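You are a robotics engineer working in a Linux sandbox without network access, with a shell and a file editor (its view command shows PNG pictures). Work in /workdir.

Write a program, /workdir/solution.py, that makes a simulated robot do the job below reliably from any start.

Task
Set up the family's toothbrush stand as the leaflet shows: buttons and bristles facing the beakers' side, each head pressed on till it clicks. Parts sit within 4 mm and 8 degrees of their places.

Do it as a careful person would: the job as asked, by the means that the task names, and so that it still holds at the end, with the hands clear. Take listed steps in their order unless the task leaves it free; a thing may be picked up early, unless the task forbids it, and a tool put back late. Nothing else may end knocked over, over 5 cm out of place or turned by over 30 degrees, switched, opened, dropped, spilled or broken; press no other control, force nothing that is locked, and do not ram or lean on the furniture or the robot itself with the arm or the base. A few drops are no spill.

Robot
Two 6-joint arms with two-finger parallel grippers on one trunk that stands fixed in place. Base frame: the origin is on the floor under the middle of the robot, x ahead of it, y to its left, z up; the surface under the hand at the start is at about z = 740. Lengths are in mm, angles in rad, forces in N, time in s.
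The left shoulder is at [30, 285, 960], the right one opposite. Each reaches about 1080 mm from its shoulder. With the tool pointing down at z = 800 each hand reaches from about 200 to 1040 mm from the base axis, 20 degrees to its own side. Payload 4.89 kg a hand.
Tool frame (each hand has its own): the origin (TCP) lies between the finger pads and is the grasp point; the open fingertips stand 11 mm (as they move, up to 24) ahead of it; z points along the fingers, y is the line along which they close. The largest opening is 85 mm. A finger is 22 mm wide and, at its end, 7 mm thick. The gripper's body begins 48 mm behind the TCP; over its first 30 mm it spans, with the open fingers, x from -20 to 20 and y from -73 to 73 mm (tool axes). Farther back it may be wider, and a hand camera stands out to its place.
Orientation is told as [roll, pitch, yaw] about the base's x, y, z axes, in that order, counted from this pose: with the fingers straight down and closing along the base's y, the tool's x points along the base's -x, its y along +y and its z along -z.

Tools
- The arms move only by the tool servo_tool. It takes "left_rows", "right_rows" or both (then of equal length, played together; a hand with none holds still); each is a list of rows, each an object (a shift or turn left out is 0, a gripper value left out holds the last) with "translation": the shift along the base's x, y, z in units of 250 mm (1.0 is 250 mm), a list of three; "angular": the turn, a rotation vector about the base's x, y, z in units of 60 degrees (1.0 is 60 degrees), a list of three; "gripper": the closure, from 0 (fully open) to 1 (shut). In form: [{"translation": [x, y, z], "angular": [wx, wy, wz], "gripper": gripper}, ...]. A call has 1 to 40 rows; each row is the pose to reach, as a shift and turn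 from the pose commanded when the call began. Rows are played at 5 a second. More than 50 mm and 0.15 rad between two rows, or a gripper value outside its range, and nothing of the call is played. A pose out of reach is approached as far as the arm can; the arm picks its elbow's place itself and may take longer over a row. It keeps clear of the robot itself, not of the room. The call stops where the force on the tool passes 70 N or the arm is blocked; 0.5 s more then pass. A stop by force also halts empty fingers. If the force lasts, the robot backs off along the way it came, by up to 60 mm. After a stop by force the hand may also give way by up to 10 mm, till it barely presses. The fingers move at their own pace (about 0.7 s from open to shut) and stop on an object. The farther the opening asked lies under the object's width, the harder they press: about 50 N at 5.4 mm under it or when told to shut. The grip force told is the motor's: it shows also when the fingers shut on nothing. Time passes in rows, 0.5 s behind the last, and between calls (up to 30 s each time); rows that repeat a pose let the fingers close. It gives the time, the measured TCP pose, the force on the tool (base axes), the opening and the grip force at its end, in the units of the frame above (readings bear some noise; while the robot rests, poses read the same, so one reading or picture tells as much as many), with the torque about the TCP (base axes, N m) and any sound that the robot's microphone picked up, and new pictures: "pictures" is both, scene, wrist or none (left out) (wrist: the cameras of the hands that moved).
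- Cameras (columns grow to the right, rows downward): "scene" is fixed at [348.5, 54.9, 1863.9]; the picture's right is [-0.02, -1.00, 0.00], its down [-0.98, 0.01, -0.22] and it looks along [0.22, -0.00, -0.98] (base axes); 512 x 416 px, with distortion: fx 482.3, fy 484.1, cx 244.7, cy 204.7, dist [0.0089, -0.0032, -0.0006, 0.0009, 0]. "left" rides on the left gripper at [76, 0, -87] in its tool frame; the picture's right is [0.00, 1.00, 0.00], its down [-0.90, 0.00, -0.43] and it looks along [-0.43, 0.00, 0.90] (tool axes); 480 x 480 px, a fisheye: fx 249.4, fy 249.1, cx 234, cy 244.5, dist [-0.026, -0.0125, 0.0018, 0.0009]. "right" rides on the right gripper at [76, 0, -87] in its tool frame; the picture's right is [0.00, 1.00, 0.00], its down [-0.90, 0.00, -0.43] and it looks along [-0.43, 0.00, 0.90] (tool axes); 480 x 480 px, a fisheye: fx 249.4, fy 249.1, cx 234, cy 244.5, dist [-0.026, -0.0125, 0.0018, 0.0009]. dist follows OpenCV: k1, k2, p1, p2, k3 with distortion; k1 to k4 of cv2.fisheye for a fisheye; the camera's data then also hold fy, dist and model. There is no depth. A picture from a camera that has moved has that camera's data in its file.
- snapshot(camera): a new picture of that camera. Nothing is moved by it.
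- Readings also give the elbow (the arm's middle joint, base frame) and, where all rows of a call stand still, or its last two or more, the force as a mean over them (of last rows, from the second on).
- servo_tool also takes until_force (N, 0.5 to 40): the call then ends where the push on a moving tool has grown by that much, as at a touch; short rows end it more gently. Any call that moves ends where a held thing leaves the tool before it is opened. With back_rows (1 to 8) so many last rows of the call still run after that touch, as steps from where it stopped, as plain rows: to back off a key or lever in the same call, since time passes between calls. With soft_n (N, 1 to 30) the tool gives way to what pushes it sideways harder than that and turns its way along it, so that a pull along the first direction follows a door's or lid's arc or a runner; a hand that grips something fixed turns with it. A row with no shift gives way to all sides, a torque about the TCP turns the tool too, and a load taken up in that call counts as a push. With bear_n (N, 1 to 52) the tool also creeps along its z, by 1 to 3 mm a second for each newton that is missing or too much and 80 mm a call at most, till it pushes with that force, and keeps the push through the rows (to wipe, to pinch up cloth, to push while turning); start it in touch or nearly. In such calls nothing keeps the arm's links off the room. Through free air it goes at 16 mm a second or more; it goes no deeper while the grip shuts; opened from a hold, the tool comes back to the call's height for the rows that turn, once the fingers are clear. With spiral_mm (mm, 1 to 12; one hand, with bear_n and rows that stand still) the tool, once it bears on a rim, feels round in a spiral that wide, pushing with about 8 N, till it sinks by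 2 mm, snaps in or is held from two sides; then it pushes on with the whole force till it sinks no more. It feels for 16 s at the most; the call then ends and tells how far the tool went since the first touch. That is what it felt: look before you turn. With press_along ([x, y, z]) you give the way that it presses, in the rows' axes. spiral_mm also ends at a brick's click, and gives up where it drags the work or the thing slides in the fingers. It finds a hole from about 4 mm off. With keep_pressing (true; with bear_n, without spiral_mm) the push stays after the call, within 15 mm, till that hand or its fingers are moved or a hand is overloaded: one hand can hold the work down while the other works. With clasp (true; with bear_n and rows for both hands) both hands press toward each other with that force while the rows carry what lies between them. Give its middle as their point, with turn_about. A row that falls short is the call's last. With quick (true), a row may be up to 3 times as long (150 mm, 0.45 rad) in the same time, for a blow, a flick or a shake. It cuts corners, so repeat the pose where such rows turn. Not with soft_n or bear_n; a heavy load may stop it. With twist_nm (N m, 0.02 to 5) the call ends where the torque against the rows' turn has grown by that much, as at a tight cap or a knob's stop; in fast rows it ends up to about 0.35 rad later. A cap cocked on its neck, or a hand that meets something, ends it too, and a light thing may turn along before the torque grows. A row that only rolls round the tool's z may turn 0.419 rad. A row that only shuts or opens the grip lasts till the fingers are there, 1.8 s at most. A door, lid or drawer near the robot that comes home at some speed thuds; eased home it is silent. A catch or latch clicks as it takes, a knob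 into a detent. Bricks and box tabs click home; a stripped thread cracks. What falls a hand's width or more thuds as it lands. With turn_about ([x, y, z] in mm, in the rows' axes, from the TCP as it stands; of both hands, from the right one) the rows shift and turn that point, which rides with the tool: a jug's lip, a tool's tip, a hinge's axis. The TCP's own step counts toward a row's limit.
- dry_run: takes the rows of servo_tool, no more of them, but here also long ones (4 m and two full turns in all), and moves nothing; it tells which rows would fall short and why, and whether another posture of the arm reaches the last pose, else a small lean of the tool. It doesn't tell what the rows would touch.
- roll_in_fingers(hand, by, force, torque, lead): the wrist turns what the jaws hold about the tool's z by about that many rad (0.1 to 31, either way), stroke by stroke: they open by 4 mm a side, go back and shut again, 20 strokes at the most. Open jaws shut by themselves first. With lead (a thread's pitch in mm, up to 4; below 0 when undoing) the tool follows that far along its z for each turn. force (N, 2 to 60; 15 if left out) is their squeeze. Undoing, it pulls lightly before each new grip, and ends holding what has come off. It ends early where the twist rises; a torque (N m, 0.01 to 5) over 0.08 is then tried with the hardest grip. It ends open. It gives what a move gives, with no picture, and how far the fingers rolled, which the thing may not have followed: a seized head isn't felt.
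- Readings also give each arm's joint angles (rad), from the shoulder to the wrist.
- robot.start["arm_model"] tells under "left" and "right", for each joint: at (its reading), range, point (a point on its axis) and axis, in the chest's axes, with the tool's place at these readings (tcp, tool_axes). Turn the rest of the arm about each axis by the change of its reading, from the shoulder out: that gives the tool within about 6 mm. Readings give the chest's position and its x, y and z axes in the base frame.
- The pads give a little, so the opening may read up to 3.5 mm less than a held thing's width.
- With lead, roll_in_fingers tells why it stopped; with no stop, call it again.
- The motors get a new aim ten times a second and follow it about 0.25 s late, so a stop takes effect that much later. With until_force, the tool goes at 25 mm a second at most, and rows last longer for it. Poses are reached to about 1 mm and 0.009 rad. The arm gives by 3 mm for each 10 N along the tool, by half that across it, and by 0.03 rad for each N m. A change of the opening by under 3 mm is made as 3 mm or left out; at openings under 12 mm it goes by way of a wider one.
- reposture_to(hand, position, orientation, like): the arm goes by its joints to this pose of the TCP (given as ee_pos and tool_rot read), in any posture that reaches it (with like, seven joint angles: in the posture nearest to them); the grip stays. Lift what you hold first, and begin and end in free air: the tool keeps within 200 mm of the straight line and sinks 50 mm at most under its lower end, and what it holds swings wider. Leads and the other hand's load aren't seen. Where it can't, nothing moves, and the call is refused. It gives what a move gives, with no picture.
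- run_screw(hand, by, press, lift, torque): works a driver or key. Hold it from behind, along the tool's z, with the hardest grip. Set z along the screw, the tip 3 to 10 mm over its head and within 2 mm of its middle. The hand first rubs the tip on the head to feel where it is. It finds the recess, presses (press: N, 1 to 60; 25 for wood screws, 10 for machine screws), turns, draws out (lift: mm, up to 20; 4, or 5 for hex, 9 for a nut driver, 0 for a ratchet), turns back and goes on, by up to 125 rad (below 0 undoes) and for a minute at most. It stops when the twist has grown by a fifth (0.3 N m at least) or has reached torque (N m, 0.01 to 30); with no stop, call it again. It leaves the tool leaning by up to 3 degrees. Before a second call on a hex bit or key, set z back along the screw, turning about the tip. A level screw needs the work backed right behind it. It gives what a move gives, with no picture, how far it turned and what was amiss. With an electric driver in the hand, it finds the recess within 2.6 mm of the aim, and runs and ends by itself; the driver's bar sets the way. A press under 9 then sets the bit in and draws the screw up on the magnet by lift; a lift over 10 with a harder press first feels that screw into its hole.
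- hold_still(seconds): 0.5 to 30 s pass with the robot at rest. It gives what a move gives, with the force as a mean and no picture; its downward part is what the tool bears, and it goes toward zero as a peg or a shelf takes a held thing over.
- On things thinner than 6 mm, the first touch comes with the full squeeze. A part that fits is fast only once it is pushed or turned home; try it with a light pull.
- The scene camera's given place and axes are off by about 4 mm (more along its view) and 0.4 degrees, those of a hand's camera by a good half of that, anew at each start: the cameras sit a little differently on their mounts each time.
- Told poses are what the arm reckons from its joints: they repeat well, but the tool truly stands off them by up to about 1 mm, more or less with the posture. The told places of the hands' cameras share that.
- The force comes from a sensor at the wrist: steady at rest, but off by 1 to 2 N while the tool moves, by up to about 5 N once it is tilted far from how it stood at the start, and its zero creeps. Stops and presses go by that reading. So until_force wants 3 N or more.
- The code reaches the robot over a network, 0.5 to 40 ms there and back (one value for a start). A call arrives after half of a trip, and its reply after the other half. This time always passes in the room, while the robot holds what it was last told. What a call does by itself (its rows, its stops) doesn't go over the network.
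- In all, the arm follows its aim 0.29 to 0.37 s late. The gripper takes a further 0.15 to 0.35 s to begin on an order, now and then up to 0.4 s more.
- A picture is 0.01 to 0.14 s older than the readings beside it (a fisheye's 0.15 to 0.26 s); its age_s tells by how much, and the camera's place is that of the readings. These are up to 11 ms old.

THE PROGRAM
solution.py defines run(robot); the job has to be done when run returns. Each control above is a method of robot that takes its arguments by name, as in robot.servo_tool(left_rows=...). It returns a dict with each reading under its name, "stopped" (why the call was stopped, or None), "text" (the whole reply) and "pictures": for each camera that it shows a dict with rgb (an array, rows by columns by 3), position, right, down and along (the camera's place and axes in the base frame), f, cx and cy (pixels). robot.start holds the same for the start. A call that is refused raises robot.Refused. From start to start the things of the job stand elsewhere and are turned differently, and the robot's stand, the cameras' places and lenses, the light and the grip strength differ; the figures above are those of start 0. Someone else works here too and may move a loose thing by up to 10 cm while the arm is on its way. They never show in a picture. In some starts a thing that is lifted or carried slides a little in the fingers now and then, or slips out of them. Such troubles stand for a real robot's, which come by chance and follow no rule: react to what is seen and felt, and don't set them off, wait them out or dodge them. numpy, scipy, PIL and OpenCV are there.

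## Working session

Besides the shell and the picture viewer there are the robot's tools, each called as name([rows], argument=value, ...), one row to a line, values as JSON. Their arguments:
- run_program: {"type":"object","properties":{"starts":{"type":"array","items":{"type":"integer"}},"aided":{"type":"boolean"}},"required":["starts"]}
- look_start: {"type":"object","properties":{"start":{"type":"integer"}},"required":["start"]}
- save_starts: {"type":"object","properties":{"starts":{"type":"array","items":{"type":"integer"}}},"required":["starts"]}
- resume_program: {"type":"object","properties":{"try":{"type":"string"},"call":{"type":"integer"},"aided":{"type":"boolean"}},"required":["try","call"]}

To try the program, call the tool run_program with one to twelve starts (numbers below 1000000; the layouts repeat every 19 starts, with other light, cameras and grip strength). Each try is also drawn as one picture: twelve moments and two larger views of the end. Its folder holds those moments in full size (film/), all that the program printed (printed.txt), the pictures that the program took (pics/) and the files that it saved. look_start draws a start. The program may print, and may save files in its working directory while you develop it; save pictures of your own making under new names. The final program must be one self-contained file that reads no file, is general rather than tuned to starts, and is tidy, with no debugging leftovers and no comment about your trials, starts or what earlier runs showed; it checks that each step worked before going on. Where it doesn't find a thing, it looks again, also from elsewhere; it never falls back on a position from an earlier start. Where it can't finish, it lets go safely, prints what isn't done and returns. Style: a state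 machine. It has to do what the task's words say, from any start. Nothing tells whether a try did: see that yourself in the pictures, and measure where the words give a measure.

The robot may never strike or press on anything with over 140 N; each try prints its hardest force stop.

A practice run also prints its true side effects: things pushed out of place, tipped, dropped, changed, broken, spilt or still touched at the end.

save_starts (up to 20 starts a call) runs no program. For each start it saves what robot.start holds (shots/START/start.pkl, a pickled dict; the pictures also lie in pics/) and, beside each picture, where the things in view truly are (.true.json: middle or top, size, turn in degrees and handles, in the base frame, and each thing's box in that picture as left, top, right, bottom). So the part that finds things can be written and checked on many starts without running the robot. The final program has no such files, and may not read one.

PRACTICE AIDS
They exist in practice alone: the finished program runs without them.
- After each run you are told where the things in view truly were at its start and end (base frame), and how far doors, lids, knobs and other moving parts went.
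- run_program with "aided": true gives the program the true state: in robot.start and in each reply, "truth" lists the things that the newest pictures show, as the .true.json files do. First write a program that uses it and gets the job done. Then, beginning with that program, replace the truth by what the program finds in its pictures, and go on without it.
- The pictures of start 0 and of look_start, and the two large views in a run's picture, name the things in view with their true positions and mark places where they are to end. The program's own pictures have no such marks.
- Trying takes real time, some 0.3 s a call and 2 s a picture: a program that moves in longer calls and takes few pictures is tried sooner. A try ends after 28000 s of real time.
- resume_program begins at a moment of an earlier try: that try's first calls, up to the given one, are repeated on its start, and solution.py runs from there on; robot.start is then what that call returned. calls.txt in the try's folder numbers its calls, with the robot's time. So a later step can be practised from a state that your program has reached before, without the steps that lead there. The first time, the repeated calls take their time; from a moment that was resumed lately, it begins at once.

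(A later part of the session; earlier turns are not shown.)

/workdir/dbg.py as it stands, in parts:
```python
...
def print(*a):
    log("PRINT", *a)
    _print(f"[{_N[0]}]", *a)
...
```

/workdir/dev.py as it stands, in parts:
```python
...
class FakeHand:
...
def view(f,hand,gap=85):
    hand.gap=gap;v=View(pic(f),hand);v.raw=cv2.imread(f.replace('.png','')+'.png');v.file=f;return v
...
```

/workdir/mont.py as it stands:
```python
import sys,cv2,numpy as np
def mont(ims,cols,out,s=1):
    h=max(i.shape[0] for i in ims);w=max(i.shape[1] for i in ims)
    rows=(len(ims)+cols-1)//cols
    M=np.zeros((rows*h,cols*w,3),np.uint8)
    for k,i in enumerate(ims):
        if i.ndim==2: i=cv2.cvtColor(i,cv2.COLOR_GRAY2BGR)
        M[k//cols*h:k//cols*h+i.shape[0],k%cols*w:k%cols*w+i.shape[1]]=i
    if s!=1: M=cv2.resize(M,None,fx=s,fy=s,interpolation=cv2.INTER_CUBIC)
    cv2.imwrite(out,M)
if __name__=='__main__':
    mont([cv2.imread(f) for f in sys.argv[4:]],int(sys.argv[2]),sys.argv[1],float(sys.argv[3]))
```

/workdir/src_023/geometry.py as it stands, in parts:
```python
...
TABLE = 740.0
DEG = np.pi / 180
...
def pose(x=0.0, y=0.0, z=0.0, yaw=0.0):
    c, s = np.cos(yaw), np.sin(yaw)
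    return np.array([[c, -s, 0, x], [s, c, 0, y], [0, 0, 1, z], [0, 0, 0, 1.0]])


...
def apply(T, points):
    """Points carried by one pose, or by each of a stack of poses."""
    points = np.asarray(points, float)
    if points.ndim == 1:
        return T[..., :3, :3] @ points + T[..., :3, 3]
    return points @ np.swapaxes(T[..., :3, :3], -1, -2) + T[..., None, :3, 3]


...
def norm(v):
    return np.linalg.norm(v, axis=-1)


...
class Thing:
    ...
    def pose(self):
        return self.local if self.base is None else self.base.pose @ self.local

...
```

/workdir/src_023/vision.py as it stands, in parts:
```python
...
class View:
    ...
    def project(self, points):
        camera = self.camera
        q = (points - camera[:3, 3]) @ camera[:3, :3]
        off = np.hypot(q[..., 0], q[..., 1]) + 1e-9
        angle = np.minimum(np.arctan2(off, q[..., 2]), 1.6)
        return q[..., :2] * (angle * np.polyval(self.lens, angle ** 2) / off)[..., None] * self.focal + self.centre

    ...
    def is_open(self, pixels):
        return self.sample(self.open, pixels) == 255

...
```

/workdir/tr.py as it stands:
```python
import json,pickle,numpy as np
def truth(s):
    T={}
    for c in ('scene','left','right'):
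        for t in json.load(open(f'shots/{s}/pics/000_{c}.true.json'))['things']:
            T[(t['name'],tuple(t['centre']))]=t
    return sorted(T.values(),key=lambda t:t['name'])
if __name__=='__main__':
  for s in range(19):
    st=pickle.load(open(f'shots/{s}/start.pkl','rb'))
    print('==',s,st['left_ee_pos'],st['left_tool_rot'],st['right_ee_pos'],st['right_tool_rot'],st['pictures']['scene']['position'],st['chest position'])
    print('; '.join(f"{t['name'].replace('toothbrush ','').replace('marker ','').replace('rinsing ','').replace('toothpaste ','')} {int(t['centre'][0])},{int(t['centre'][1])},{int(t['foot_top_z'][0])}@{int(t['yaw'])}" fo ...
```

run_program(starts=[100,101,102,103,104,105,106,107,108,109])

```text
start 100: the program ran to its end; ended at 876 s after 373 calls; force stops 0; side effects: none; picture: runs/023_start100/film.png
truly, at the start (base frame, mm): toothbrush stand middle [767.0, 66.0, 760.0], turned 86.0 degrees; pink toothbrush handle middle [842.0, 459.0, 819.0], turned -101.0 degrees; pink marker ring middle [531.0, -38.0, 744.0], turned -130.0 degrees; head cover middle [898.0, 484.0, 753.0], turned 165.0 degrees; blue toothbrush handle middle [623.0, 390.0, 819.0], turned -85.0 degrees; blue marker ring middle [458.0, -52.0, 744.0], turned 37.0 degrees; head cover middle [469.0, 307.0, 753.0], turned -100.0 degrees; green toothbrush handle middle [676.0, 379.0, 819.0], turned -109.0 degrees; green marker ring middle [618.0, -361.0, 744.0], turned -22.0 degrees; head cover middle [579.0, 291.0, 753.0], turned -156.0 degrees; purple rinsing beaker middle [483.0, 184.0, 780.0], turned -152.0 degrees; teal rinsing beaker middle [546.0, 415.0, 780.0], turned 180.0 degrees; clear hood middle [766.0, -249.0, 779.0],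 turned -130.0 degrees; red toothpaste tube middle [552.0, 27.0, 806.0], turned -17.0 degrees; brush head middle [635.0, -103.0, 788.0], turned -104.0 degrees; brush head middle [623.0, -147.0, 788.0], turned -104.0 degrees
truly, at the end (base frame, mm): toothbrush stand middle [767.0, 66.0, 760.0], turned 86.0 degrees; pink toothbrush handle middle [721.0, -36.0, 827.0], turned 86.0 degrees; head cover middle [733.0, 84.0, 945.0], turned 86.0 degrees; blue toothbrush handle middle [725.0, 24.0, 827.0], turned 86.0 degrees; blue marker ring middle [725.0, 24.0, 882.0], turned 41.0 degrees; head cover middle [726.0, -36.0, 945.0], turned -94.0 degrees; green toothbrush handle middle [729.0, 83.0, 827.0], turned 86.0 degrees; green marker ring middle [729.0, 84.0, 882.0], turned -34.0 degrees; head cover middle [730.0, 24.0, 945.0], turned -94.0 degrees; purple rinsing beaker middle [790.0, -39.0, 788.0], turned -155.0 degrees; teal rinsing beaker middle [796.0, 35.0, 788.0], turned 177.0 degrees; clear hood middle [803.0, 151.0, 802.0], turned -94.0 degrees; red toothpaste tube middle [736.0, 168.0, 814.0], turned -93.0 degrees; brush head middle [802.0, 170.0, 797.0], turned 86.0 degrees; brush head middle [800.0, 134.0, 797.0], turned 86.0 degrees; brush head middle [732.0, 83.0, 922.0], turned 86.0 degrees
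The toothbrush stand is set up.

start 101: the program ran to its end; ended at 823 s after 382 calls; force stops 0; side effects: none; picture: runs/023_start101/film.png
truly, at the start (base frame, mm): toothbrush stand middle [718.0, 19.0, 760.0], turned -59.0 degrees; pink toothbrush handle middle [923.0, 375.0, 819.0], turned -110.0 degrees; pink marker ring middle [589.0, -218.0, 744.0], turned -127.0 degrees; head cover middle [559.0, 304.0, 753.0], turned -104.0 degrees; blue toothbrush handle middle [936.0, 134.0, 819.0], turned -88.0 degrees; blue marker ring middle [843.0, -448.0, 744.0], turned -149.0 degrees; head cover middle [636.0, 499.0, 753.0], turned 115.0 degrees; green toothbrush handle middle [817.0, 332.0, 819.0], turned -62.0 degrees; green marker ring middle [583.0, -394.0, 744.0], turned -33.0 degrees; head cover middle [693.0, 494.0, 753.0], turned 130.0 degrees; purple rinsing beaker middle [530.0, 86.0, 780.0], turned -126.0 degrees; teal rinsing beaker middle [932.0, 204.0, 780.0], turned -121.0 degrees; clear hood middle [797.0, -289.0, 779.0], turned 6.0 degrees; red toothpaste tube middle [767.0, -190.0, 806.0], turned 84.0 degrees; brush head middle [700.0, -209.0, 788.0], turned -104.0 degrees; brush head middle [688.0, -254.0, 788.0], turned -104.0 degrees
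truly, at the end (base frame, mm): toothbrush stand middle [718.0, 19.0, 760.0], turned -59.0 degrees; pink toothbrush handle middle [698.0, 129.0, 827.0], turned -59.0 degrees; pink marker ring middle [697.0, 129.0, 882.0], turned -134.0 degrees; head cover middle [754.0, 23.0, 945.0], turned -59.0 degrees; blue toothbrush handle middle [728.0, 77.0, 827.0], turned -60.0 degrees; blue marker ring middle [727.0, 77.0, 882.0], turned -148.0 degrees; head cover middle [694.0, 127.0, 945.0], turned 121.0 degrees; green toothbrush handle middle [758.0, 25.0, 827.0], turned -59.0 degrees; green marker ring middle [758.0, 26.0, 882.0], turned -36.0 degrees; head cover middle [724.0, 75.0, 945.0], turned 120.0 degrees; purple rinsing beaker middle [639.0, 93.0, 788.0], turned -132.0 degrees; teal rinsing beaker middle [677.0, 28.0, 788.0], turned -119.0 degrees; clear hood middle [737.0, -72.0, 802.0], turned -59.0 degrees; red toothpaste tube middle [802.0, -48.0, 814.0], turned 120.0 degrees; brush head middle [725.0, 75.0, 921.0], turned -60.0 degrees; brush head middle [756.0, 24.0, 922.0], turned -59.0 degrees
The toothbrush stand is set up.

start 102: the program ran to its end; ended at 971 s after 401 calls; force stops 0; side effects: none; picture: runs/023_start102/film.png
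truly, at the start (base frame, mm): toothbrush stand middle [653.0, 2.0, 760.0], turned 102.0 degrees; pink toothbrush handle middle [765.0, 360.0, 819.0], turned -63.0 degrees; pink marker ring middle [493.0, -58.0, 744.0], turned -140.0 degrees; head cover middle [488.0, 231.0, 753.0], turned 55.0 degrees; blue toothbrush handle middle [732.0, 219.0, 819.0], turned -116.0 degrees; blue marker ring middle [845.0, -304.0, 744.0], turned 105.0 degrees; head cover middle [518.0, 45.0, 753.0], turned -173.0 degrees; green toothbrush handle middle [670.0, 320.0, 819.0], turned -122.0 degrees; green marker ring middle [489.0, -388.0, 744.0], turned 137.0 degrees; head cover middle [874.0, 365.0, 753.0], turned 154.0 degrees; purple rinsing beaker middle [659.0, 454.0, 780.0], turned 116.0 degrees; teal rinsing beaker middle [489.0, 305.0, 780.0], turned 110.0 degrees; clear hood middle [504.0, -161.0, 779.0], turned -108.0 degrees; red toothpaste tube middle [585.0, -254.0, 806.0], turned 4.0 degrees; brush head middle [715.0, -206.0, 788.0], turned -86.0 degrees; brush head middle [718.0, -252.0, 788.0], turned -86.0 degrees
truly, at the end (base frame, mm): toothbrush stand middle [653.0, 2.0, 760.0], turned 102.0 degrees; pink toothbrush handle middle [637.0, -108.0, 827.0], turned 102.0 degrees; pink marker ring middle [637.0, -108.0, 882.0], turned -140.0 degrees; head cover middle [616.0, 10.0, 945.0], turned 101.0 degrees; blue toothbrush handle middle [625.0, -50.0, 827.0], turned 102.0 degrees; blue marker ring middle [624.0, -50.0, 882.0], turned 102.0 degrees; head cover middle [630.0, -49.0, 945.0], turned 101.0 degrees; green toothbrush handle middle [612.0, 9.0, 827.0], turned 103.0 degrees; green marker ring middle [612.0, 9.0, 882.0], turned 137.0 degrees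; head cover middle [641.0, -107.0, 945.0], turned 101.0 degrees; purple rinsing beaker middle [704.0, -93.0, 788.0], turned 125.0 degrees; teal rinsing beaker middle [688.0, -19.0, 788.0], turned 109.0 degrees; clear hood middle [664.0, 93.0, 802.0], turned -78.0 degrees; red toothpaste tube middle [594.0, 92.0, 814.0], turned -78.0 degrees; brush head middle [640.0, -107.0, 921.0], turned 102.0 degrees; brush head middle [615.0, 9.0, 921.0], turned 102.0 degrees
The toothbrush stand is set up.

start 103: the program ran to its end; ended at 1074 s after 428 calls; force stops 0; side effects: none; picture: runs/023_start103/film.png
truly, at the start (base frame, mm): toothbrush stand middle [737.0, 110.0, 760.0], turned 103.0 degrees; pink toothbrush handle middle [790.0, 457.0, 819.0], turned -111.0 degrees; head cover middle [757.0, 319.0, 753.0], turned -126.0 degrees; blue toothbrush handle middle [900.0, 295.0, 819.0], turned -110.0 degrees; blue marker ring middle [790.0, -196.0, 744.0], turned -63.0 degrees; head cover middle [941.0, 419.0, 753.0], turned 58.0 degrees; green toothbrush handle middle [799.0, 404.0, 819.0], turned -84.0 degrees; green marker ring middle [756.0, -339.0, 744.0], turned 61.0 degrees; head cover middle [597.0, 306.0, 753.0], turned -116.0 degrees; purple rinsing beaker middle [885.0, 519.0, 780.0], turned 1.0 degrees; teal rinsing beaker middle [717.0, 415.0, 780.0], turned 14.0 degrees; clear hood middle [841.0, -135.0, 779.0], turned -2.0 degrees; red toothpaste tube middle [591.0, -201.0, 806.0], turned -90.0 degrees; brush head middle [701.0, -151.0, 788.0], turned -90.0 degrees; brush head middle [701.0, -197.0, 788.0], turned -90.0 degrees; brush head middle [701.0, -243.0, 788.0], turned -90.0 degrees
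truly, at the end (base frame, mm): toothbrush stand middle [737.0, 110.0, 760.0], turned 103.0 degrees; pink toothbrush handle middle [722.0, -1.0, 827.0], turned 102.0 degrees; pink marker ring middle [722.0, -1.0, 882.0], turned -168.0 degrees; head cover middle [701.0, 117.0, 945.0], turned -79.0 degrees; blue toothbrush handle middle [710.0, 57.0, 827.0], turned 103.0 degrees; blue marker ring middle [709.0, 57.0, 882.0], turned -61.0 degrees; head cover middle [715.0, 59.0, 945.0], turned 102.0 degrees; green toothbrush handle middle [696.0, 116.0, 827.0], turned 103.0 degrees; green marker ring middle [696.0, 116.0, 882.0], turned 61.0 degrees; head cover middle [727.0, -1.0, 945.0], turned -77.0 degrees; purple rinsing beaker middle [789.0, 15.0, 788.0], turned 4.0 degrees; teal rinsing beaker middle [773.0, 89.0, 788.0], turned 17.0 degrees; clear hood middle [747.0, 202.0, 802.0], turned 103.0 degrees; red toothpaste tube middle [677.0, 199.0, 814.0], turned -78.0 degrees; brush head middle [725.0, -1.0, 921.0], turned 102.0 degrees; brush head middle [713.0, 58.0, 921.0], turned 103.0 degrees
Approach: the pink ring can't be made out
Grasp: the left arm stopped in row 6 (left hand): the held thing left the tool; the commanded pose is now the measured one
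The toothbrush stand is set up.

start 104: the program ran to its end; ended at 834 s after 381 calls; force stops 0; side effects: none; picture: runs/023_start104/film.png
truly, at the start (base frame, mm): toothbrush stand middle [592.0, 22.0, 760.0], turned -113.0 degrees; pink toothbrush handle middle [885.0, 321.0, 819.0], turned -72.0 degrees; pink marker ring middle [763.0, -173.0, 744.0], turned -72.0 degrees; head cover middle [502.0, 415.0, 753.0], turned 89.0 degrees; blue toothbrush handle middle [780.0, 226.0, 819.0], turned -68.0 degrees; blue marker ring middle [460.0, -306.0, 744.0], turned -50.0 degrees; head cover middle [805.0, 435.0, 753.0], turned -73.0 degrees; green toothbrush handle middle [874.0, 257.0, 819.0], turned -73.0 degrees; green marker ring middle [566.0, -390.0, 744.0], turned -101.0 degrees; head cover middle [523.0, 314.0, 753.0], turned -21.0 degrees; purple rinsing beaker middle [791.0, 37.0, 780.0], turned 67.0 degrees; teal rinsing beaker middle [549.0, 541.0, 780.0], turned 101.0 degrees; clear hood middle [528.0, -249.0, 779.0], turned 171.0 degrees; red toothpaste tube middle [741.0, -343.0, 806.0], turned 46.0 degrees; brush head middle [655.0, -185.0, 788.0], turned -94.0 degrees; brush head middle [651.0, -231.0, 788.0], turned -94.0 degrees
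truly, at the end (base frame, mm): toothbrush stand middle [592.0, 22.0, 760.0], turned -113.0 degrees; pink toothbrush handle middle [668.0, 103.0, 827.0], turned -112.0 degrees; pink marker ring middle [668.0, 104.0, 882.0], turned -79.0 degrees; head cover middle [663.0, 105.0, 945.0], turned 67.0 degrees; blue toothbrush handle middle [644.0, 48.0, 827.0], turned -113.0 degrees; blue marker ring middle [645.0, 49.0, 882.0], turned -50.0 degrees; head cover middle [639.0, 50.0, 945.0], turned -113.0 degrees; green toothbrush handle middle [621.0, -7.0, 827.0], turned -113.0 degrees; green marker ring middle [621.0, -7.0, 882.0], turned -96.0 degrees; head cover middle [616.0, -5.0, 945.0], turned 65.0 degrees; purple rinsing beaker middle [605.0, 130.0, 788.0], turned 68.0 degrees; teal rinsing beaker middle [574.0, 60.0, 788.0], turned 111.0 degrees; clear hood middle [529.0, -48.0, 802.0], turned -113.0 degrees; red toothpaste tube middle [588.0, -85.0, 814.0], turned 67.0 degrees; brush head middle [641.0, 49.0, 921.0], turned -113.0 degrees; brush head middle [618.0, -6.0, 922.0], turned -113.0 degrees
The toothbrush stand is set up.

start 105: the program ran to its end; ended at 906 s after 398 calls; force stops 0; side effects: none; picture: runs/023_start105/film.png
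truly, at the start (base frame, mm): toothbrush stand middle [717.0, 89.0, 760.0], turned -108.0 degrees; pink toothbrush handle middle [731.0, 459.0, 819.0], turned -53.0 degrees; pink marker ring middle [578.0, 167.0, 744.0], turned 171.0 degrees; head cover middle [510.0, 48.0, 753.0], turned -52.0 degrees; blue toothbrush handle middle [642.0, 341.0, 819.0], turned -90.0 degrees; blue marker ring middle [463.0, -185.0, 744.0], turned -34.0 degrees; head cover middle [560.0, 239.0, 753.0], turned -14.0 degrees; green toothbrush handle middle [770.0, 400.0, 819.0], turned -48.0 degrees; green marker ring middle [462.0, -36.0, 744.0], turned -124.0 degrees; head cover middle [463.0, 212.0, 753.0], turned -133.0 degrees; purple rinsing beaker middle [501.0, 499.0, 780.0], turned -111.0 degrees; teal rinsing beaker middle [646.0, 500.0, 780.0], turned -163.0 degrees; clear hood middle [648.0, -416.0, 779.0], turned 34.0 degrees; red toothpaste tube middle [573.0, -199.0, 806.0], turned -68.0 degrees; brush head middle [700.0, -112.0, 788.0], turned -104.0 degrees; brush head middle [689.0, -157.0, 788.0], turned -104.0 degrees
truly, at the end (base frame, mm): toothbrush stand middle [717.0, 89.0, 760.0], turned -108.0 degrees; pink toothbrush handle middle [786.0, 176.0, 827.0], turned -109.0 degrees; pink marker ring middle [786.0, 176.0, 882.0], turned 159.0 degrees; head cover middle [763.0, 120.0, 945.0], turned -109.0 degrees; blue toothbrush handle middle [767.0, 119.0, 827.0], turned -109.0 degrees; blue marker ring middle [767.0, 119.0, 882.0], turned -40.0 degrees; head cover middle [743.0, 64.0, 945.0], turned 71.0 degrees; green toothbrush handle middle [748.0, 62.0, 827.0], turned -108.0 degrees; green marker ring middle [748.0, 62.0, 882.0], turned -124.0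 degrees; head cover middle [781.0, 178.0, 945.0], turned -109.0 degrees; purple rinsing beaker middle [721.0, 196.0, 788.0], turned -109.0 degrees; teal rinsing beaker middle [697.0, 125.0, 788.0], turned -159.0 degrees; clear hood middle [660.0, 14.0, 802.0], turned 72.0 degrees; red toothpaste tube middle [723.0, -18.0, 814.0], turned -109.0 degrees; brush head middle [783.0, 177.0, 921.0], turned -108.0 degrees; brush head middle [764.0, 120.0, 921.0], turned -108.0 degrees
Approach: the green ring is not where it was
The toothbrush stand is set up.

start 106: the program ran to its end; ended at 841 s after 373 calls; force stops 0; side effects: none; picture: runs/023_start106/film.png
truly, at the start (base frame, mm): toothbrush stand middle [768.0, 219.0, 760.0], turned 11.0 degrees; pink toothbrush handle middle [640.0, 466.0, 819.0], turned -86.0 degrees; pink marker ring middle [519.0, 214.0, 744.0], turned 92.0 degrees; head cover middle [393.0, 241.0, 753.0], turned -60.0 degrees; blue toothbrush handle middle [666.0, 382.0, 819.0], turned -66.0 degrees; blue marker ring middle [472.0, -288.0, 744.0], turned -57.0 degrees; head cover middle [542.0, 416.0, 753.0], turned 126.0 degrees; green toothbrush handle middle [776.0, 374.0, 819.0], turned -114.0 degrees; green marker ring middle [407.0, -59.0, 744.0], turned 77.0 degrees; head cover middle [833.0, 543.0, 753.0], turned 62.0 degrees; purple rinsing beaker middle [459.0, 425.0, 780.0], turned 104.0 degrees; teal rinsing beaker middle [622.0, 572.0, 780.0], turned 129.0 degrees; clear hood middle [552.0, -251.0, 779.0], turned 148.0 degrees; red toothpaste tube middle [682.0, 39.0, 806.0], turned 101.0 degrees; brush head middle [471.0, 44.0, 788.0], turned -81.0 degrees; brush head middle [478.0, -1.0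, 788.0], turned -81.0 degrees
truly, at the end (base frame, mm): toothbrush stand middle [768.0, 219.0, 760.0], turned 11.0 degrees; pink toothbrush handle middle [658.0, 236.0, 827.0], turned 11.0 degrees; pink marker ring middle [657.0, 236.0, 882.0], turned 92.0 degrees; head cover middle [776.0, 255.0, 945.0], turned 11.0 degrees; blue toothbrush handle middle [717.0, 248.0, 827.0], turned 12.0 degrees; blue marker ring middle [717.0, 248.0, 882.0], turned -62.0 degrees; head cover middle [718.0, 243.0, 945.0], turned -169.0 degrees; green toothbrush handle middle [776.0, 259.0, 827.0], turned 11.0 degrees; green marker ring middle [775.0, 259.0, 882.0], turned 83.0 degrees; head cover middle [660.0, 232.0, 945.0], turned 11.0 degrees; purple rinsing beaker middle [672.0, 169.0, 788.0], turned 117.0 degrees; teal rinsing beaker middle [746.0, 184.0, 788.0], turned 139.0 degrees; clear hood middle [859.0, 206.0, 802.0], turned -169.0 degrees; red toothpaste tube middle [859.0, 276.0, 814.0], turned -170.0 degrees; brush head middle [776.0, 256.0, 921.0], turned 11.0 degrees; brush head middle [718.0, 245.0, 921.0], turned 11.0 degrees
The toothbrush stand is set up.

start 107: the program ran to its end; ended at 824 s after 377 calls; force stops 0; side effects: none; picture: runs/023_start107/film.png
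truly, at the start (base frame, mm): toothbrush stand middle [585.0, 10.0, 760.0], turned -98.0 degrees; pink toothbrush handle middle [725.0, 438.0, 819.0], turned -114.0 degrees; pink marker ring middle [745.0, -441.0, 744.0], turned 52.0 degrees; head cover middle [527.0, 410.0, 753.0], turned -163.0 degrees; blue toothbrush handle middle [722.0, 141.0, 819.0], turned -129.0 degrees; blue marker ring middle [831.0, -283.0, 744.0], turned 58.0 degrees; head cover middle [435.0, 355.0, 753.0], turned -38.0 degrees; green toothbrush handle middle [716.0, 377.0, 819.0], turned -121.0 degrees; green marker ring middle [718.0, -229.0, 744.0], turned 17.0 degrees; head cover middle [459.0, 140.0, 753.0], turned -57.0 degrees; purple rinsing beaker middle [629.0, 422.0, 780.0], turned 113.0 degrees; teal rinsing beaker middle [483.0, 236.0, 780.0], turned -101.0 degrees; clear hood middle [497.0, -420.0, 779.0], turned 141.0 degrees; red toothpaste tube middle [757.0, 81.0, 806.0], turned 164.0 degrees; brush head middle [598.0, -183.0, 788.0], turned -94.0 degrees; brush head middle [595.0, -229.0, 788.0], turned -94.0 degrees
truly, at the end (base frame, mm): toothbrush stand middle [585.0, 10.0, 760.0], turned -98.0 degrees; pink toothbrush handle middle [638.0, 108.0, 827.0], turned -99.0 degrees; pink marker ring middle [638.0, 108.0, 882.0], turned 45.0 degrees; head cover middle [616.0, -11.0, 945.0], turned -100.0 degrees; blue toothbrush handle middle [630.0, 49.0, 827.0], turned -98.0 degrees; blue marker ring middle [630.0, 49.0, 882.0], turned 59.0 degrees; head cover middle [624.0, 49.0, 945.0], turned -99.0 degrees; green toothbrush handle middle [621.0, -10.0, 827.0], turned -98.0 degrees; green marker ring middle [621.0, -10.0, 882.0], turned 18.0 degrees;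 head cover middle [633.0, 109.0, 945.0], turned -98.0 degrees; purple rinsing beaker middle [570.0, 117.0, 788.0], turned 111.0 degrees; teal rinsing beaker middle [559.0, 42.0, 788.0], turned -102.0 degrees; clear hood middle [543.0, -73.0, 802.0], turned 81.0 degrees; red toothpaste tube middle [607.0, -94.0, 814.0], turned 82.0 degrees; brush head middle [635.0, 109.0, 922.0], turned -98.0 degrees; brush head middle [626.0, 49.0, 921.0], turned -98.0 degrees
The toothbrush stand is set up.

start 108: the program ran to its end; ended at 1162 s after 507 calls; force stops 0; side effects: none; picture: runs/023_start108/film.png
truly, at the start (base frame, mm): toothbrush stand middle [893.0, 104.0, 760.0], turned -27.0 degrees; pink toothbrush handle middle [714.0, 299.0, 819.0], turned -68.0 degrees; pink marker ring middle [911.0, -267.0, 744.0], turned 165.0 degrees; head cover middle [682.0, 223.0, 753.0], turned -152.0 degrees; blue toothbrush handle middle [917.0, 280.0, 819.0], turned -74.0 degrees; head cover middle [623.0, 44.0, 753.0], turned 43.0 degrees; green toothbrush handle middle [806.0, 297.0, 819.0], turned -66.0 degrees; green marker ring middle [655.0, -279.0, 744.0], turned 150.0 degrees; head cover middle [744.0, 408.0, 753.0], turned 83.0 degrees; purple rinsing beaker middle [627.0, 152.0, 780.0], turned -5.0 degrees; teal rinsing beaker middle [645.0, 422.0, 780.0], turned -79.0 degrees; clear hood middle [887.0, -128.0, 779.0], turned 73.0 degrees; red toothpaste tube middle [651.0, -35.0, 806.0], turned -105.0 degrees; brush head middle [775.0, -169.0, 788.0], turned -97.0 degrees; brush head middle [769.0, -214.0, 788.0], turned -97.0 degrees; brush head middle [764.0, -260.0, 788.0], turned -97.0 degrees
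truly, at the end (base frame, mm): toothbrush stand middle [856.0, 102.0, 760.0], turned -29.0 degrees; pink toothbrush handle middle [782.0, 185.0, 827.0], turned -28.0 degrees; pink marker ring middle [782.0, 185.0, 882.0], turned 157.0 degrees; head cover middle [833.0, 153.0, 945.0], turned 151.0 degrees; blue toothbrush handle middle [835.0, 157.0, 827.0], turned -29.0 degrees; blue marker ring middle [835.0, 157.0, 882.0], turned 3.0 degrees; head cover middle [885.0, 124.0, 945.0], turned 151.0 degrees; green toothbrush handle middle [888.0, 128.0, 827.0], turned -28.0 degrees; green marker ring middle [888.0, 128.0, 882.0], turned 142.0 degrees; head cover middle [780.0, 180.0, 945.0], turned 151.0 degrees; purple rinsing beaker middle [750.0, 125.0, 788.0], turned -4.0 degrees; teal rinsing beaker middle [817.0, 89.0, 788.0], turned -72.0 degrees; clear hood middle [919.0, 34.0, 802.0], turned 151.0 degrees; red toothpaste tube middle [962.0, 88.0, 814.0], turned -31.0 degrees; brush head middle [781.0, 182.0, 921.0], turned -29.0 degrees; brush head middle [833.0, 154.0, 921.0], turned -28.0 degrees
Insert: the hood doesn't go into its place
The toothbrush stand is set up.

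start 109: the program ran to its end; ended at 862 s after 372 calls; force stops 0; side effects: none; picture: runs/023_start109/film.png
truly, at the start (base frame, mm): toothbrush stand middle [711.0, 79.0, 760.0], turned 53.0 degrees; pink toothbrush handle middle [819.0, 321.0, 819.0], turned -113.0 degrees; pink marker ring middle [501.0, 203.0, 744.0], turned -119.0 degrees; head cover middle [513.0, 280.0, 753.0], turned -170.0 degrees; blue toothbrush handle middle [666.0, 357.0, 819.0], turned -81.0 degrees; blue marker ring middle [785.0, -240.0, 744.0], turned -17.0 degrees; head cover middle [554.0, 354.0, 753.0], turned -156.0 degrees; green toothbrush handle middle [789.0, 419.0, 819.0], turned -94.0 degrees; green marker ring middle [488.0, -205.0, 744.0], turned 28.0 degrees; head cover middle [932.0, 456.0, 753.0], turned -102.0 degrees; purple rinsing beaker middle [536.0, 474.0, 780.0], turned 112.0 degrees; teal rinsing beaker middle [502.0, 131.0, 780.0], turned -29.0 degrees; clear hood middle [834.0, -247.0, 779.0], turned -84.0 degrees; red toothpaste tube middle [775.0, -134.0, 806.0], turned 7.0 degrees; brush head middle [576.0, -180.0, 788.0], turned -71.0 degrees; brush head middle [591.0, -224.0, 788.0], turned -71.0 degrees
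truly, at the end (base frame, mm): toothbrush stand middle [711.0, 79.0, 760.0], turned 53.0 degrees; pink toothbrush handle middle [617.0, 19.0, 827.0], turned 51.0 degrees; pink marker ring middle [617.0, 18.0, 882.0], turned -122.0 degrees; head cover middle [657.0, 63.0, 945.0], turned -128.0 degrees; blue toothbrush handle middle [653.0, 66.0, 827.0], turned 53.0 degrees; blue marker ring middle [653.0, 66.0, 882.0], turned -12.0 degrees; head cover middle [621.0, 16.0, 945.0], turned -127.0 degrees; green toothbrush handle middle [690.0, 114.0, 827.0], turned 53.0 degrees; green marker ring middle [689.0, 114.0, 882.0], turned 21.0 degrees; head cover middle [693.0, 111.0, 945.0], turned -125.0 degrees; purple rinsing beaker middle [673.0, -23.0, 788.0], turned 105.0 degrees; teal rinsing beaker middle [718.0, 37.0, 788.0], turned -25.0 degrees; clear hood middle [787.0, 131.0, 802.0], turned -127.0 degrees; red toothpaste tube middle [741.0, 182.0, 814.0], turned -127.0 degrees; brush head middle [776.0, 118.0, 797.0], turned 53.0 degrees; brush head middle [797.0, 146.0, 797.0], turned 53.0 degrees
The toothbrush stand is set up.
```

```bash
cd /workdir; cmp solution.py final_023.py && cmp solution.py runs/023_start100/solution.py && echo same; grep -nE "practice|# dbg|pickle|open\(" solution.py; ls runs/023_start100 runs/023_start100/film 2>/dev/null | tr '\n' ' '; ls runs/023_start100/pics 2>/dev/null | tail -20 | tr '\n' ' '; python -c "
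from PIL import Image; print(Image.open('runs/023_start100/film.png').size)"; cat runs/023_start103/printed.txt runs/023_start108/printed.txt
```

```text
same
356:    def is_open(self, pixels):
424:        return self.is_open(self.project(points)) & ~hidden_by(blocks, self.eye, points, margin)
494:    return offset, (fall[rows, best] > 0.3) & view.is_open(pixels + normals * offset[:, None])
657:            seen = view.is_open(pixels) & ~hidden_by(blocks, view.eye, points)
runs/023_start100: calls.txt film film.png pics printed.txt solution.py  runs/023_start100/film: 00_0s.png 01_30s.png 02_88s.png 03_119s.png 04_162s.png 05_206s.png 06_287s.png 07_356s.png 08_446s.png 09_552s.png 10_769s.png 11_876s.png 405_left.json 405_left.png 410_left.json 410_left.png 411_left.json 411_left.png 412_left.json 412_left.png 413_left.json 413_left.png 414_left.json 414_left.png 417_right.json 417_right.png 418_right.json 418_right.png 419_right.json 419_right.png 420_right.json 420_right.png (1280, 1000)
Approach: the pink ring can't be made out
Grasp: the left arm stopped in row 6 (left hand): the held thing left the tool; the commanded pose is now the measured one
The toothbrush stand is set up.
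Insert: the hood doesn't go into its place
The toothbrush stand is set up.
```

View /workdir/runs/023_start103/film.png

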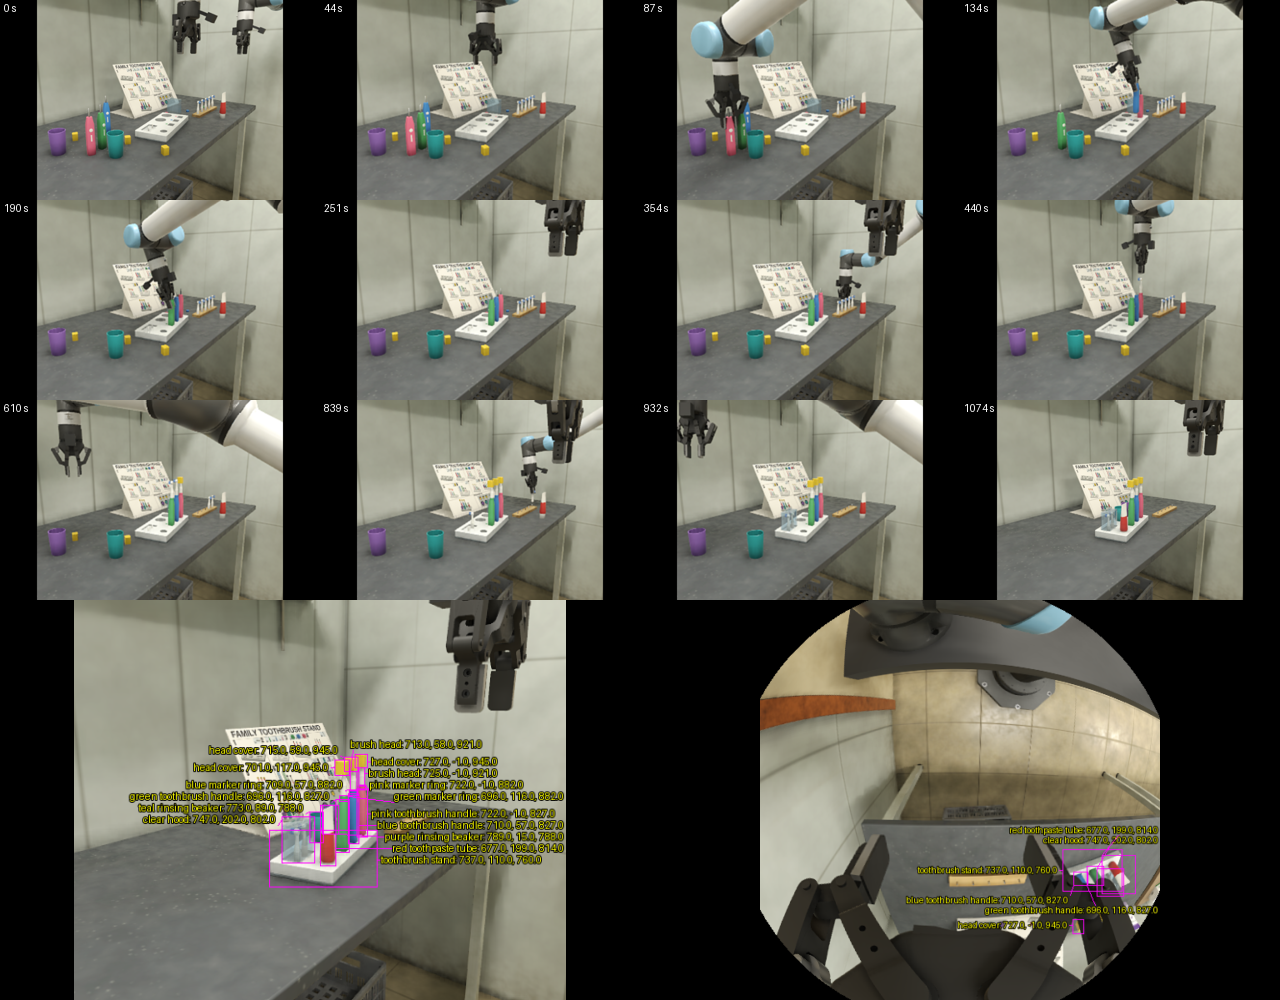

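```bash
cd /workdir && cat > fin.py <<'EOF'
"""fin.py run start:x:y:yaw ... : for each try, the last film frame and a close view of the hood from the closing survey"""
from dev import *
run=sys.argv[1];ims=[]
for a in sys.argv[2:]:
    s,x,y,yaw=a.split(':');d=f'runs/{run}_start{s}';T=pose(float(x),float(y),TABLE,float(yaw)*DEG)
    film=cv2.imread(sorted(glob.glob(d+'/film/*.png'))[-1]);hsv=cv2.cvtColor(film,cv2.COLOR_BGR2HSV)
    m=(hsv[...,1]>130)&(hsv[...,2]>70)&((hsv[...,0]>55)|(hsv[...,0]<5));v,u=np.nonzero(m);cu,cv_=int(np.median(u)),int(np.median(v))
    r=film.shape[0]//5;c=cv2.resize(film[max(cv_-r,0):cv_+r,max(cu-r,0):cu+r],(300,300),interpolation=cv2.INTER_CUBIC)
    cv2.putText(c,s,(4,18),0,.6,(0,255,255),2);ims.append(c)
    fs=sorted(glob.glob(d+'/pics/*t.png'),key=lambda f:int(os.path.basename(f).split('_')[0]))[-24:]
    P=apply(T,[88,-30,70]);best=None
    for f in fs:
        h=FakeHand();w=view(f,h,85);q=w.project(P[None])[0];dist=norm(w.eye-P)
        front=(w.eye-P)@T[:3,1]<0
        if w.is_open(w.project(apply(T,[[60,-30,60],[116,-30,60],[88,-30,100]]))).all() and (best is None or dist-150*front<best[0]): best=(dist-150*front,w,q,dist)
    _,w,q,dist=best;r=int(250*75/dist);u,v=np.clip(q,r,480-r).astype(int)
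    ims.append(cv2.resize(w.raw[v-r:v+r,u-r:u+r],(300,300),interpolation=cv2.INTER_CUBIC))
mont(ims,4,'v/a.png')
EOF
python fin.py 023 100:767:66:86 101:718:19:-59 102:653:2:102 103:737:110:103 104:592:22:-113 105:717:89:-108 106:768:219:11 107:585:10:-98 108:856:102:-29 109:711:79:53
```

```text
(no output)
```

View /workdir/v/a.png

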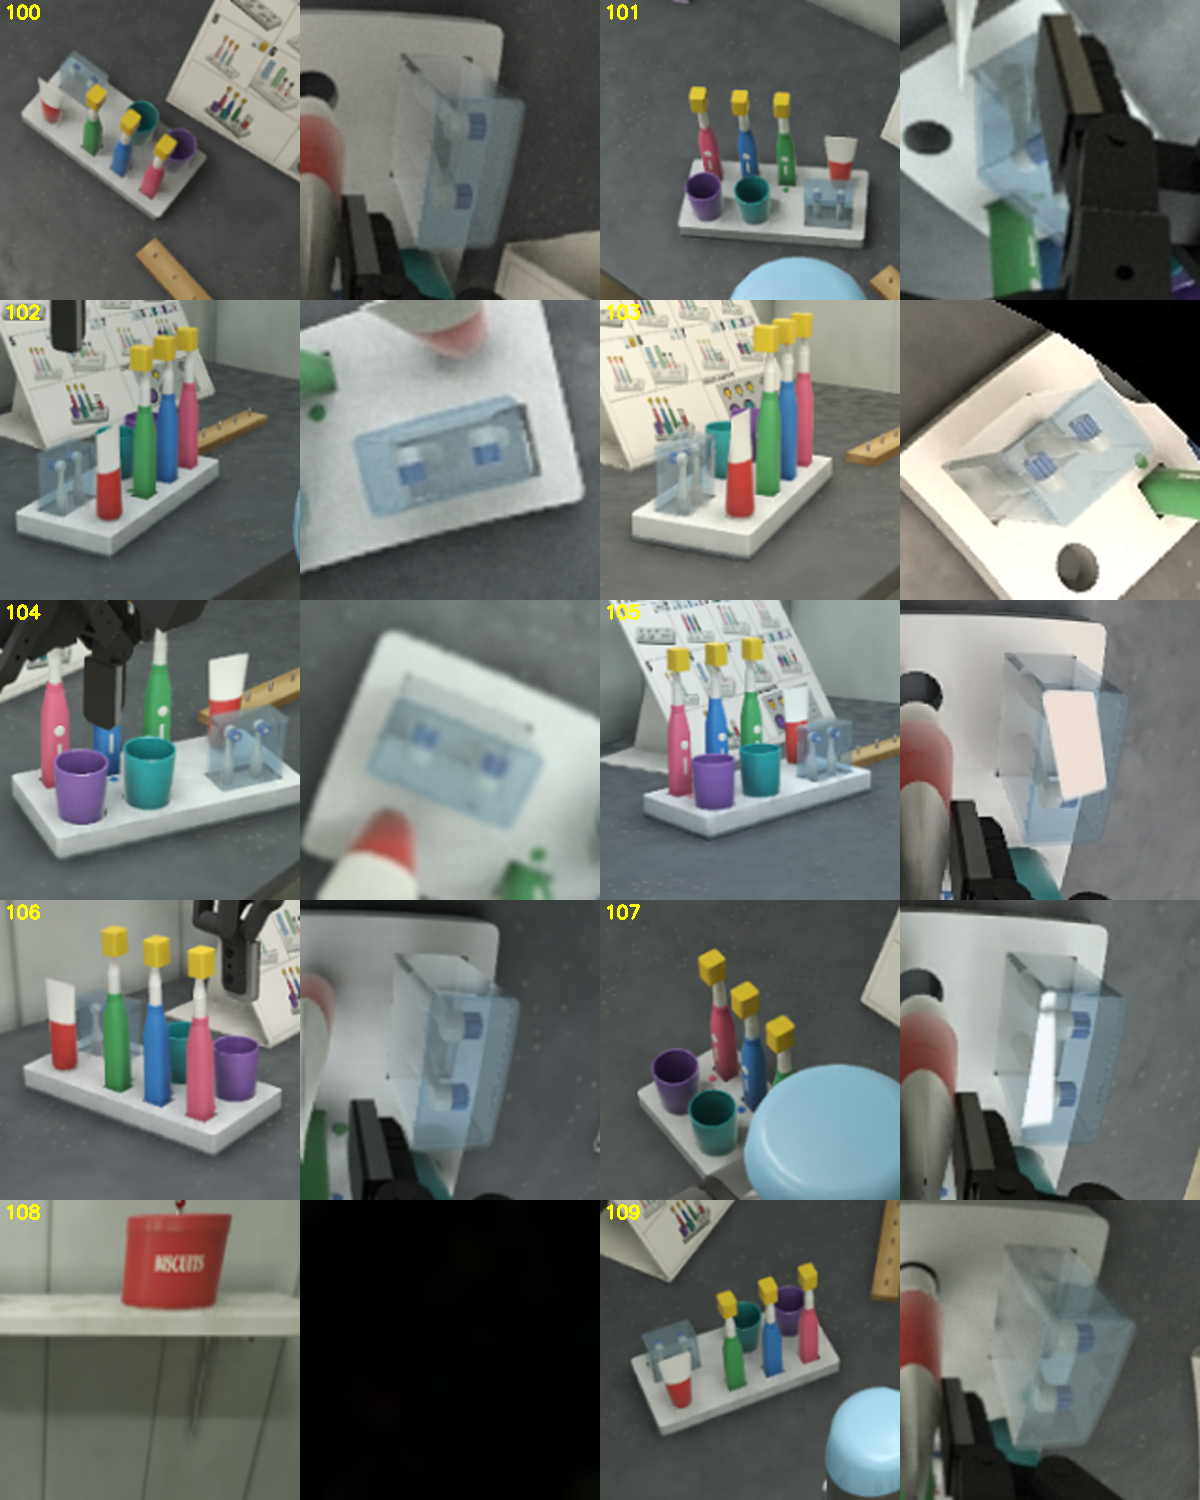

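```bash
cd /workdir && cmp solution.py final_023.py && echo same && ls runs/023_start108 runs/023_start108/film && cat runs/023_start108/printed.txt | tail -30
```

```text
same
runs/023_start108:
calls.txt
film
film.png
pics
printed.txt
solution.py

runs/023_start108/film:
00_0s.png
01_46s.png
02_98s.png
03_162s.png
04_205s.png
05_288s.png
06_363s.png
07_498s.png
08_618s.png
09_852s.png
10_995s.png
11_1162s.png
Insert: the hood doesn't go into its place
The toothbrush stand is set up.
```

View /workdir/runs/023_start108/film.png

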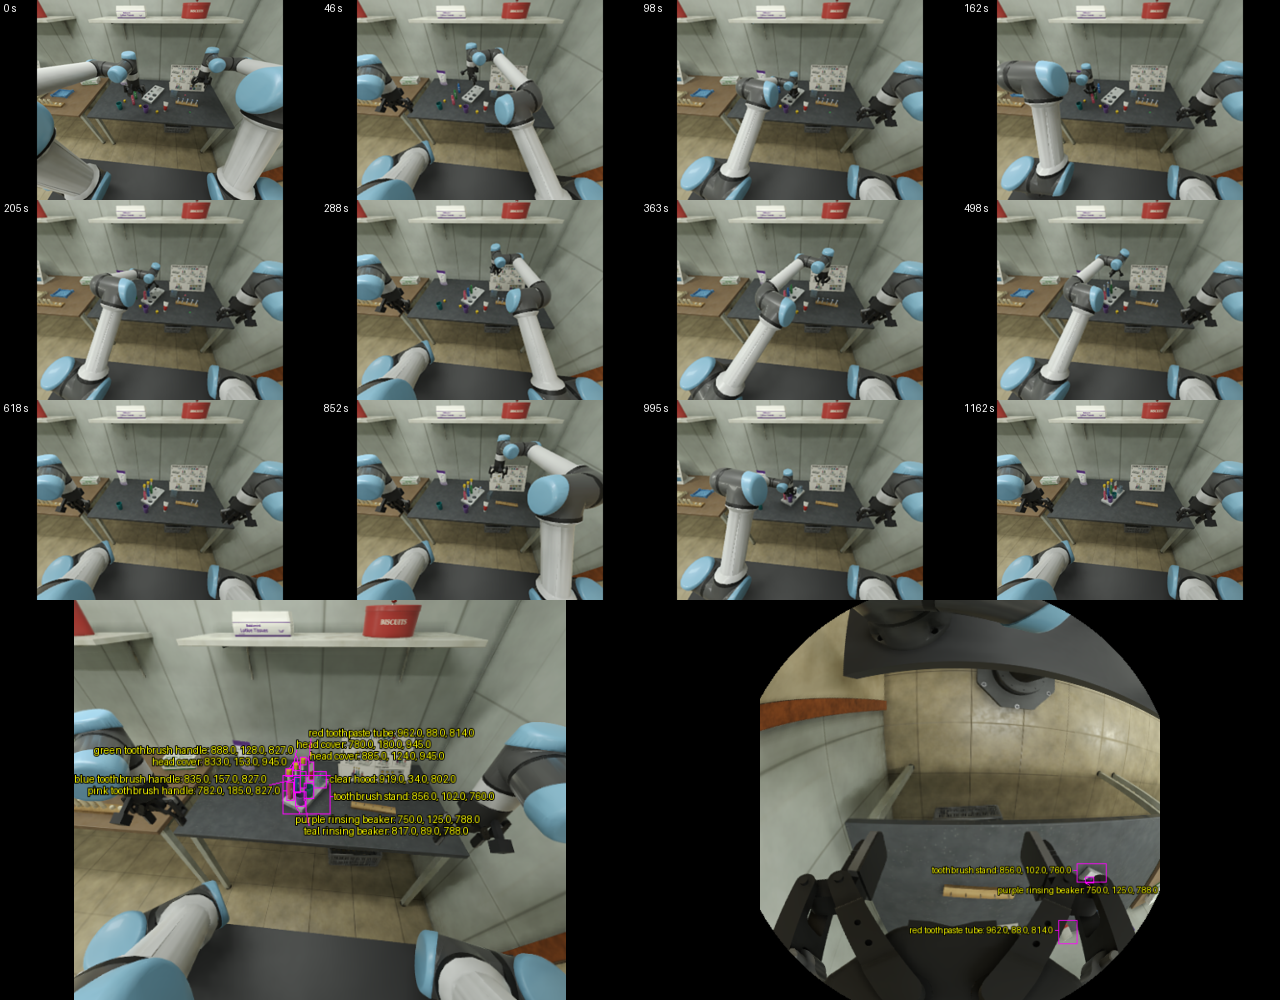

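```bash
cd /workdir && ls runs/023_start108/pics | grep png | tail -14; cat fin.py; tail -25 runs/023_start108/calls.txt | cut -c1-160
```

```text
515_right.png
517_right.png
540_right.png
541_right.png
543_right.png
548_right.png
549_right.png
550_right.png
551_right.png
552_right.png
554_left.png
555_left.png
556_left.png
557_left.png
"""fin.py run start:x:y:yaw ... : for each try, the last film frame and a close view of the hood from the closing survey"""
from dev import *
run=sys.argv[1];ims=[]
for a in sys.argv[2:]:
    s,x,y,yaw=a.split(':');d=f'runs/{run}_start{s}';T=pose(float(x),float(y),TABLE,float(yaw)*DEG)
    film=cv2.imread(sorted(glob.glob(d+'/film/*.png'))[-1]);hsv=cv2.cvtColor(film,cv2.COLOR_BGR2HSV)
    m=(hsv[...,1]>130)&(hsv[...,2]>70)&((hsv[...,0]>55)|(hsv[...,0]<5));v,u=np.nonzero(m);cu,cv_=int(np.median(u)),int(np.median(v))
    r=film.shape[0]//5;c=cv2.resize(film[max(cv_-r,0):cv_+r,max(cu-r,0):cu+r],(300,300),interpolation=cv2.INTER_CUBIC)
    cv2.putText(c,s,(4,18),0,.6,(0,255,255),2);ims.append(c)
    fs=sorted(glob.glob(d+'/pics/*t.png'),key=lambda f:int(os.path.basename(f).split('_')[0]))[-24:]
    P=apply(T,[88,-30,70]);best=None
    for f in fs:
        h=FakeHand();w=view(f,h,85);q=w.project(P[None])[0];dist=norm(w.eye-P)
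        front=(w.eye-P)@T[:3,1]<0
        if w.is_open(w.project(apply(T,[[60,-30,60],[116,-30,60],[88,-30,100]]))).all() and (best is None or dist-150*front<best[0]): best=(dist-150*front,w,q,dist)
    _,w,q,dist=best;r=int(250*75/dist);u,v=np.clip(q,r,480-r).astype(int)
    ims.append(cv2.resize(w.raw[v-r:v+r,u-r:u+r],(300,300),interpolation=cv2.INTER_CUBIC))
mont(ims,4,'v/a.png')
483 1101.7 s servo_tool
484 1103.2 s servo_tool
485 1104.3 s servo_tool
486 1105.4 s servo_tool
487 1107.1 s servo_tool
488 1108.3 s servo_tool
489 1111.7 s servo_tool
490 1115.5 s servo_tool
491 1117.1 s servo_tool
492 1119.6 s servo_tool
493 1121.1 s servo_tool
494 1123.2 s servo_tool
495 1125.7 s servo_tool
496 1127.4 s servo_tool
497 1130.3 s servo_tool
498 1134.7 s servo_tool
499 1137.0 s servo_tool
500 1139.2 s servo_tool
501 1141.5 s servo_tool
502 1143.4 s servo_tool
503 1145.5 s servo_tool
504 1147.8 s servo_tool
505 1150.3 s servo_tool
506 1152.7 s servo_tool
507 1162.2 s servo_tool
```

```bash
cd /workdir && python - <<'E'
from dev import *
d='runs/023_start108'
T=pose(856,102,TABLE,0)
P=np.array([919,34,800.])
fs=sorted(glob.glob(d+'/pics/*t.png'),key=lambda f:int(os.path.basename(f).split('_')[0]))[-12:]
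ims=[]
for f in fs:
    h=FakeHand();w=view(f,h,85);q=w.project(P[None])[0];dist=norm(w.eye-P)
    r=int(min(250*80/dist,200));u,v=np.clip(q,r,480-r).astype(int)
    c=cv2.resize(w.raw[v-r:v+r,u-r:u+r],(320,320),interpolation=cv2.INTER_CUBIC)
    c=np.ascontiguousarray(c);cv2.putText(c,os.path.basename(f),(4,18),0,.6,(255,255,0),2);ims.append(c)
mont(ims,4,'v/b108.png')
E
```

```text
(no output)
```

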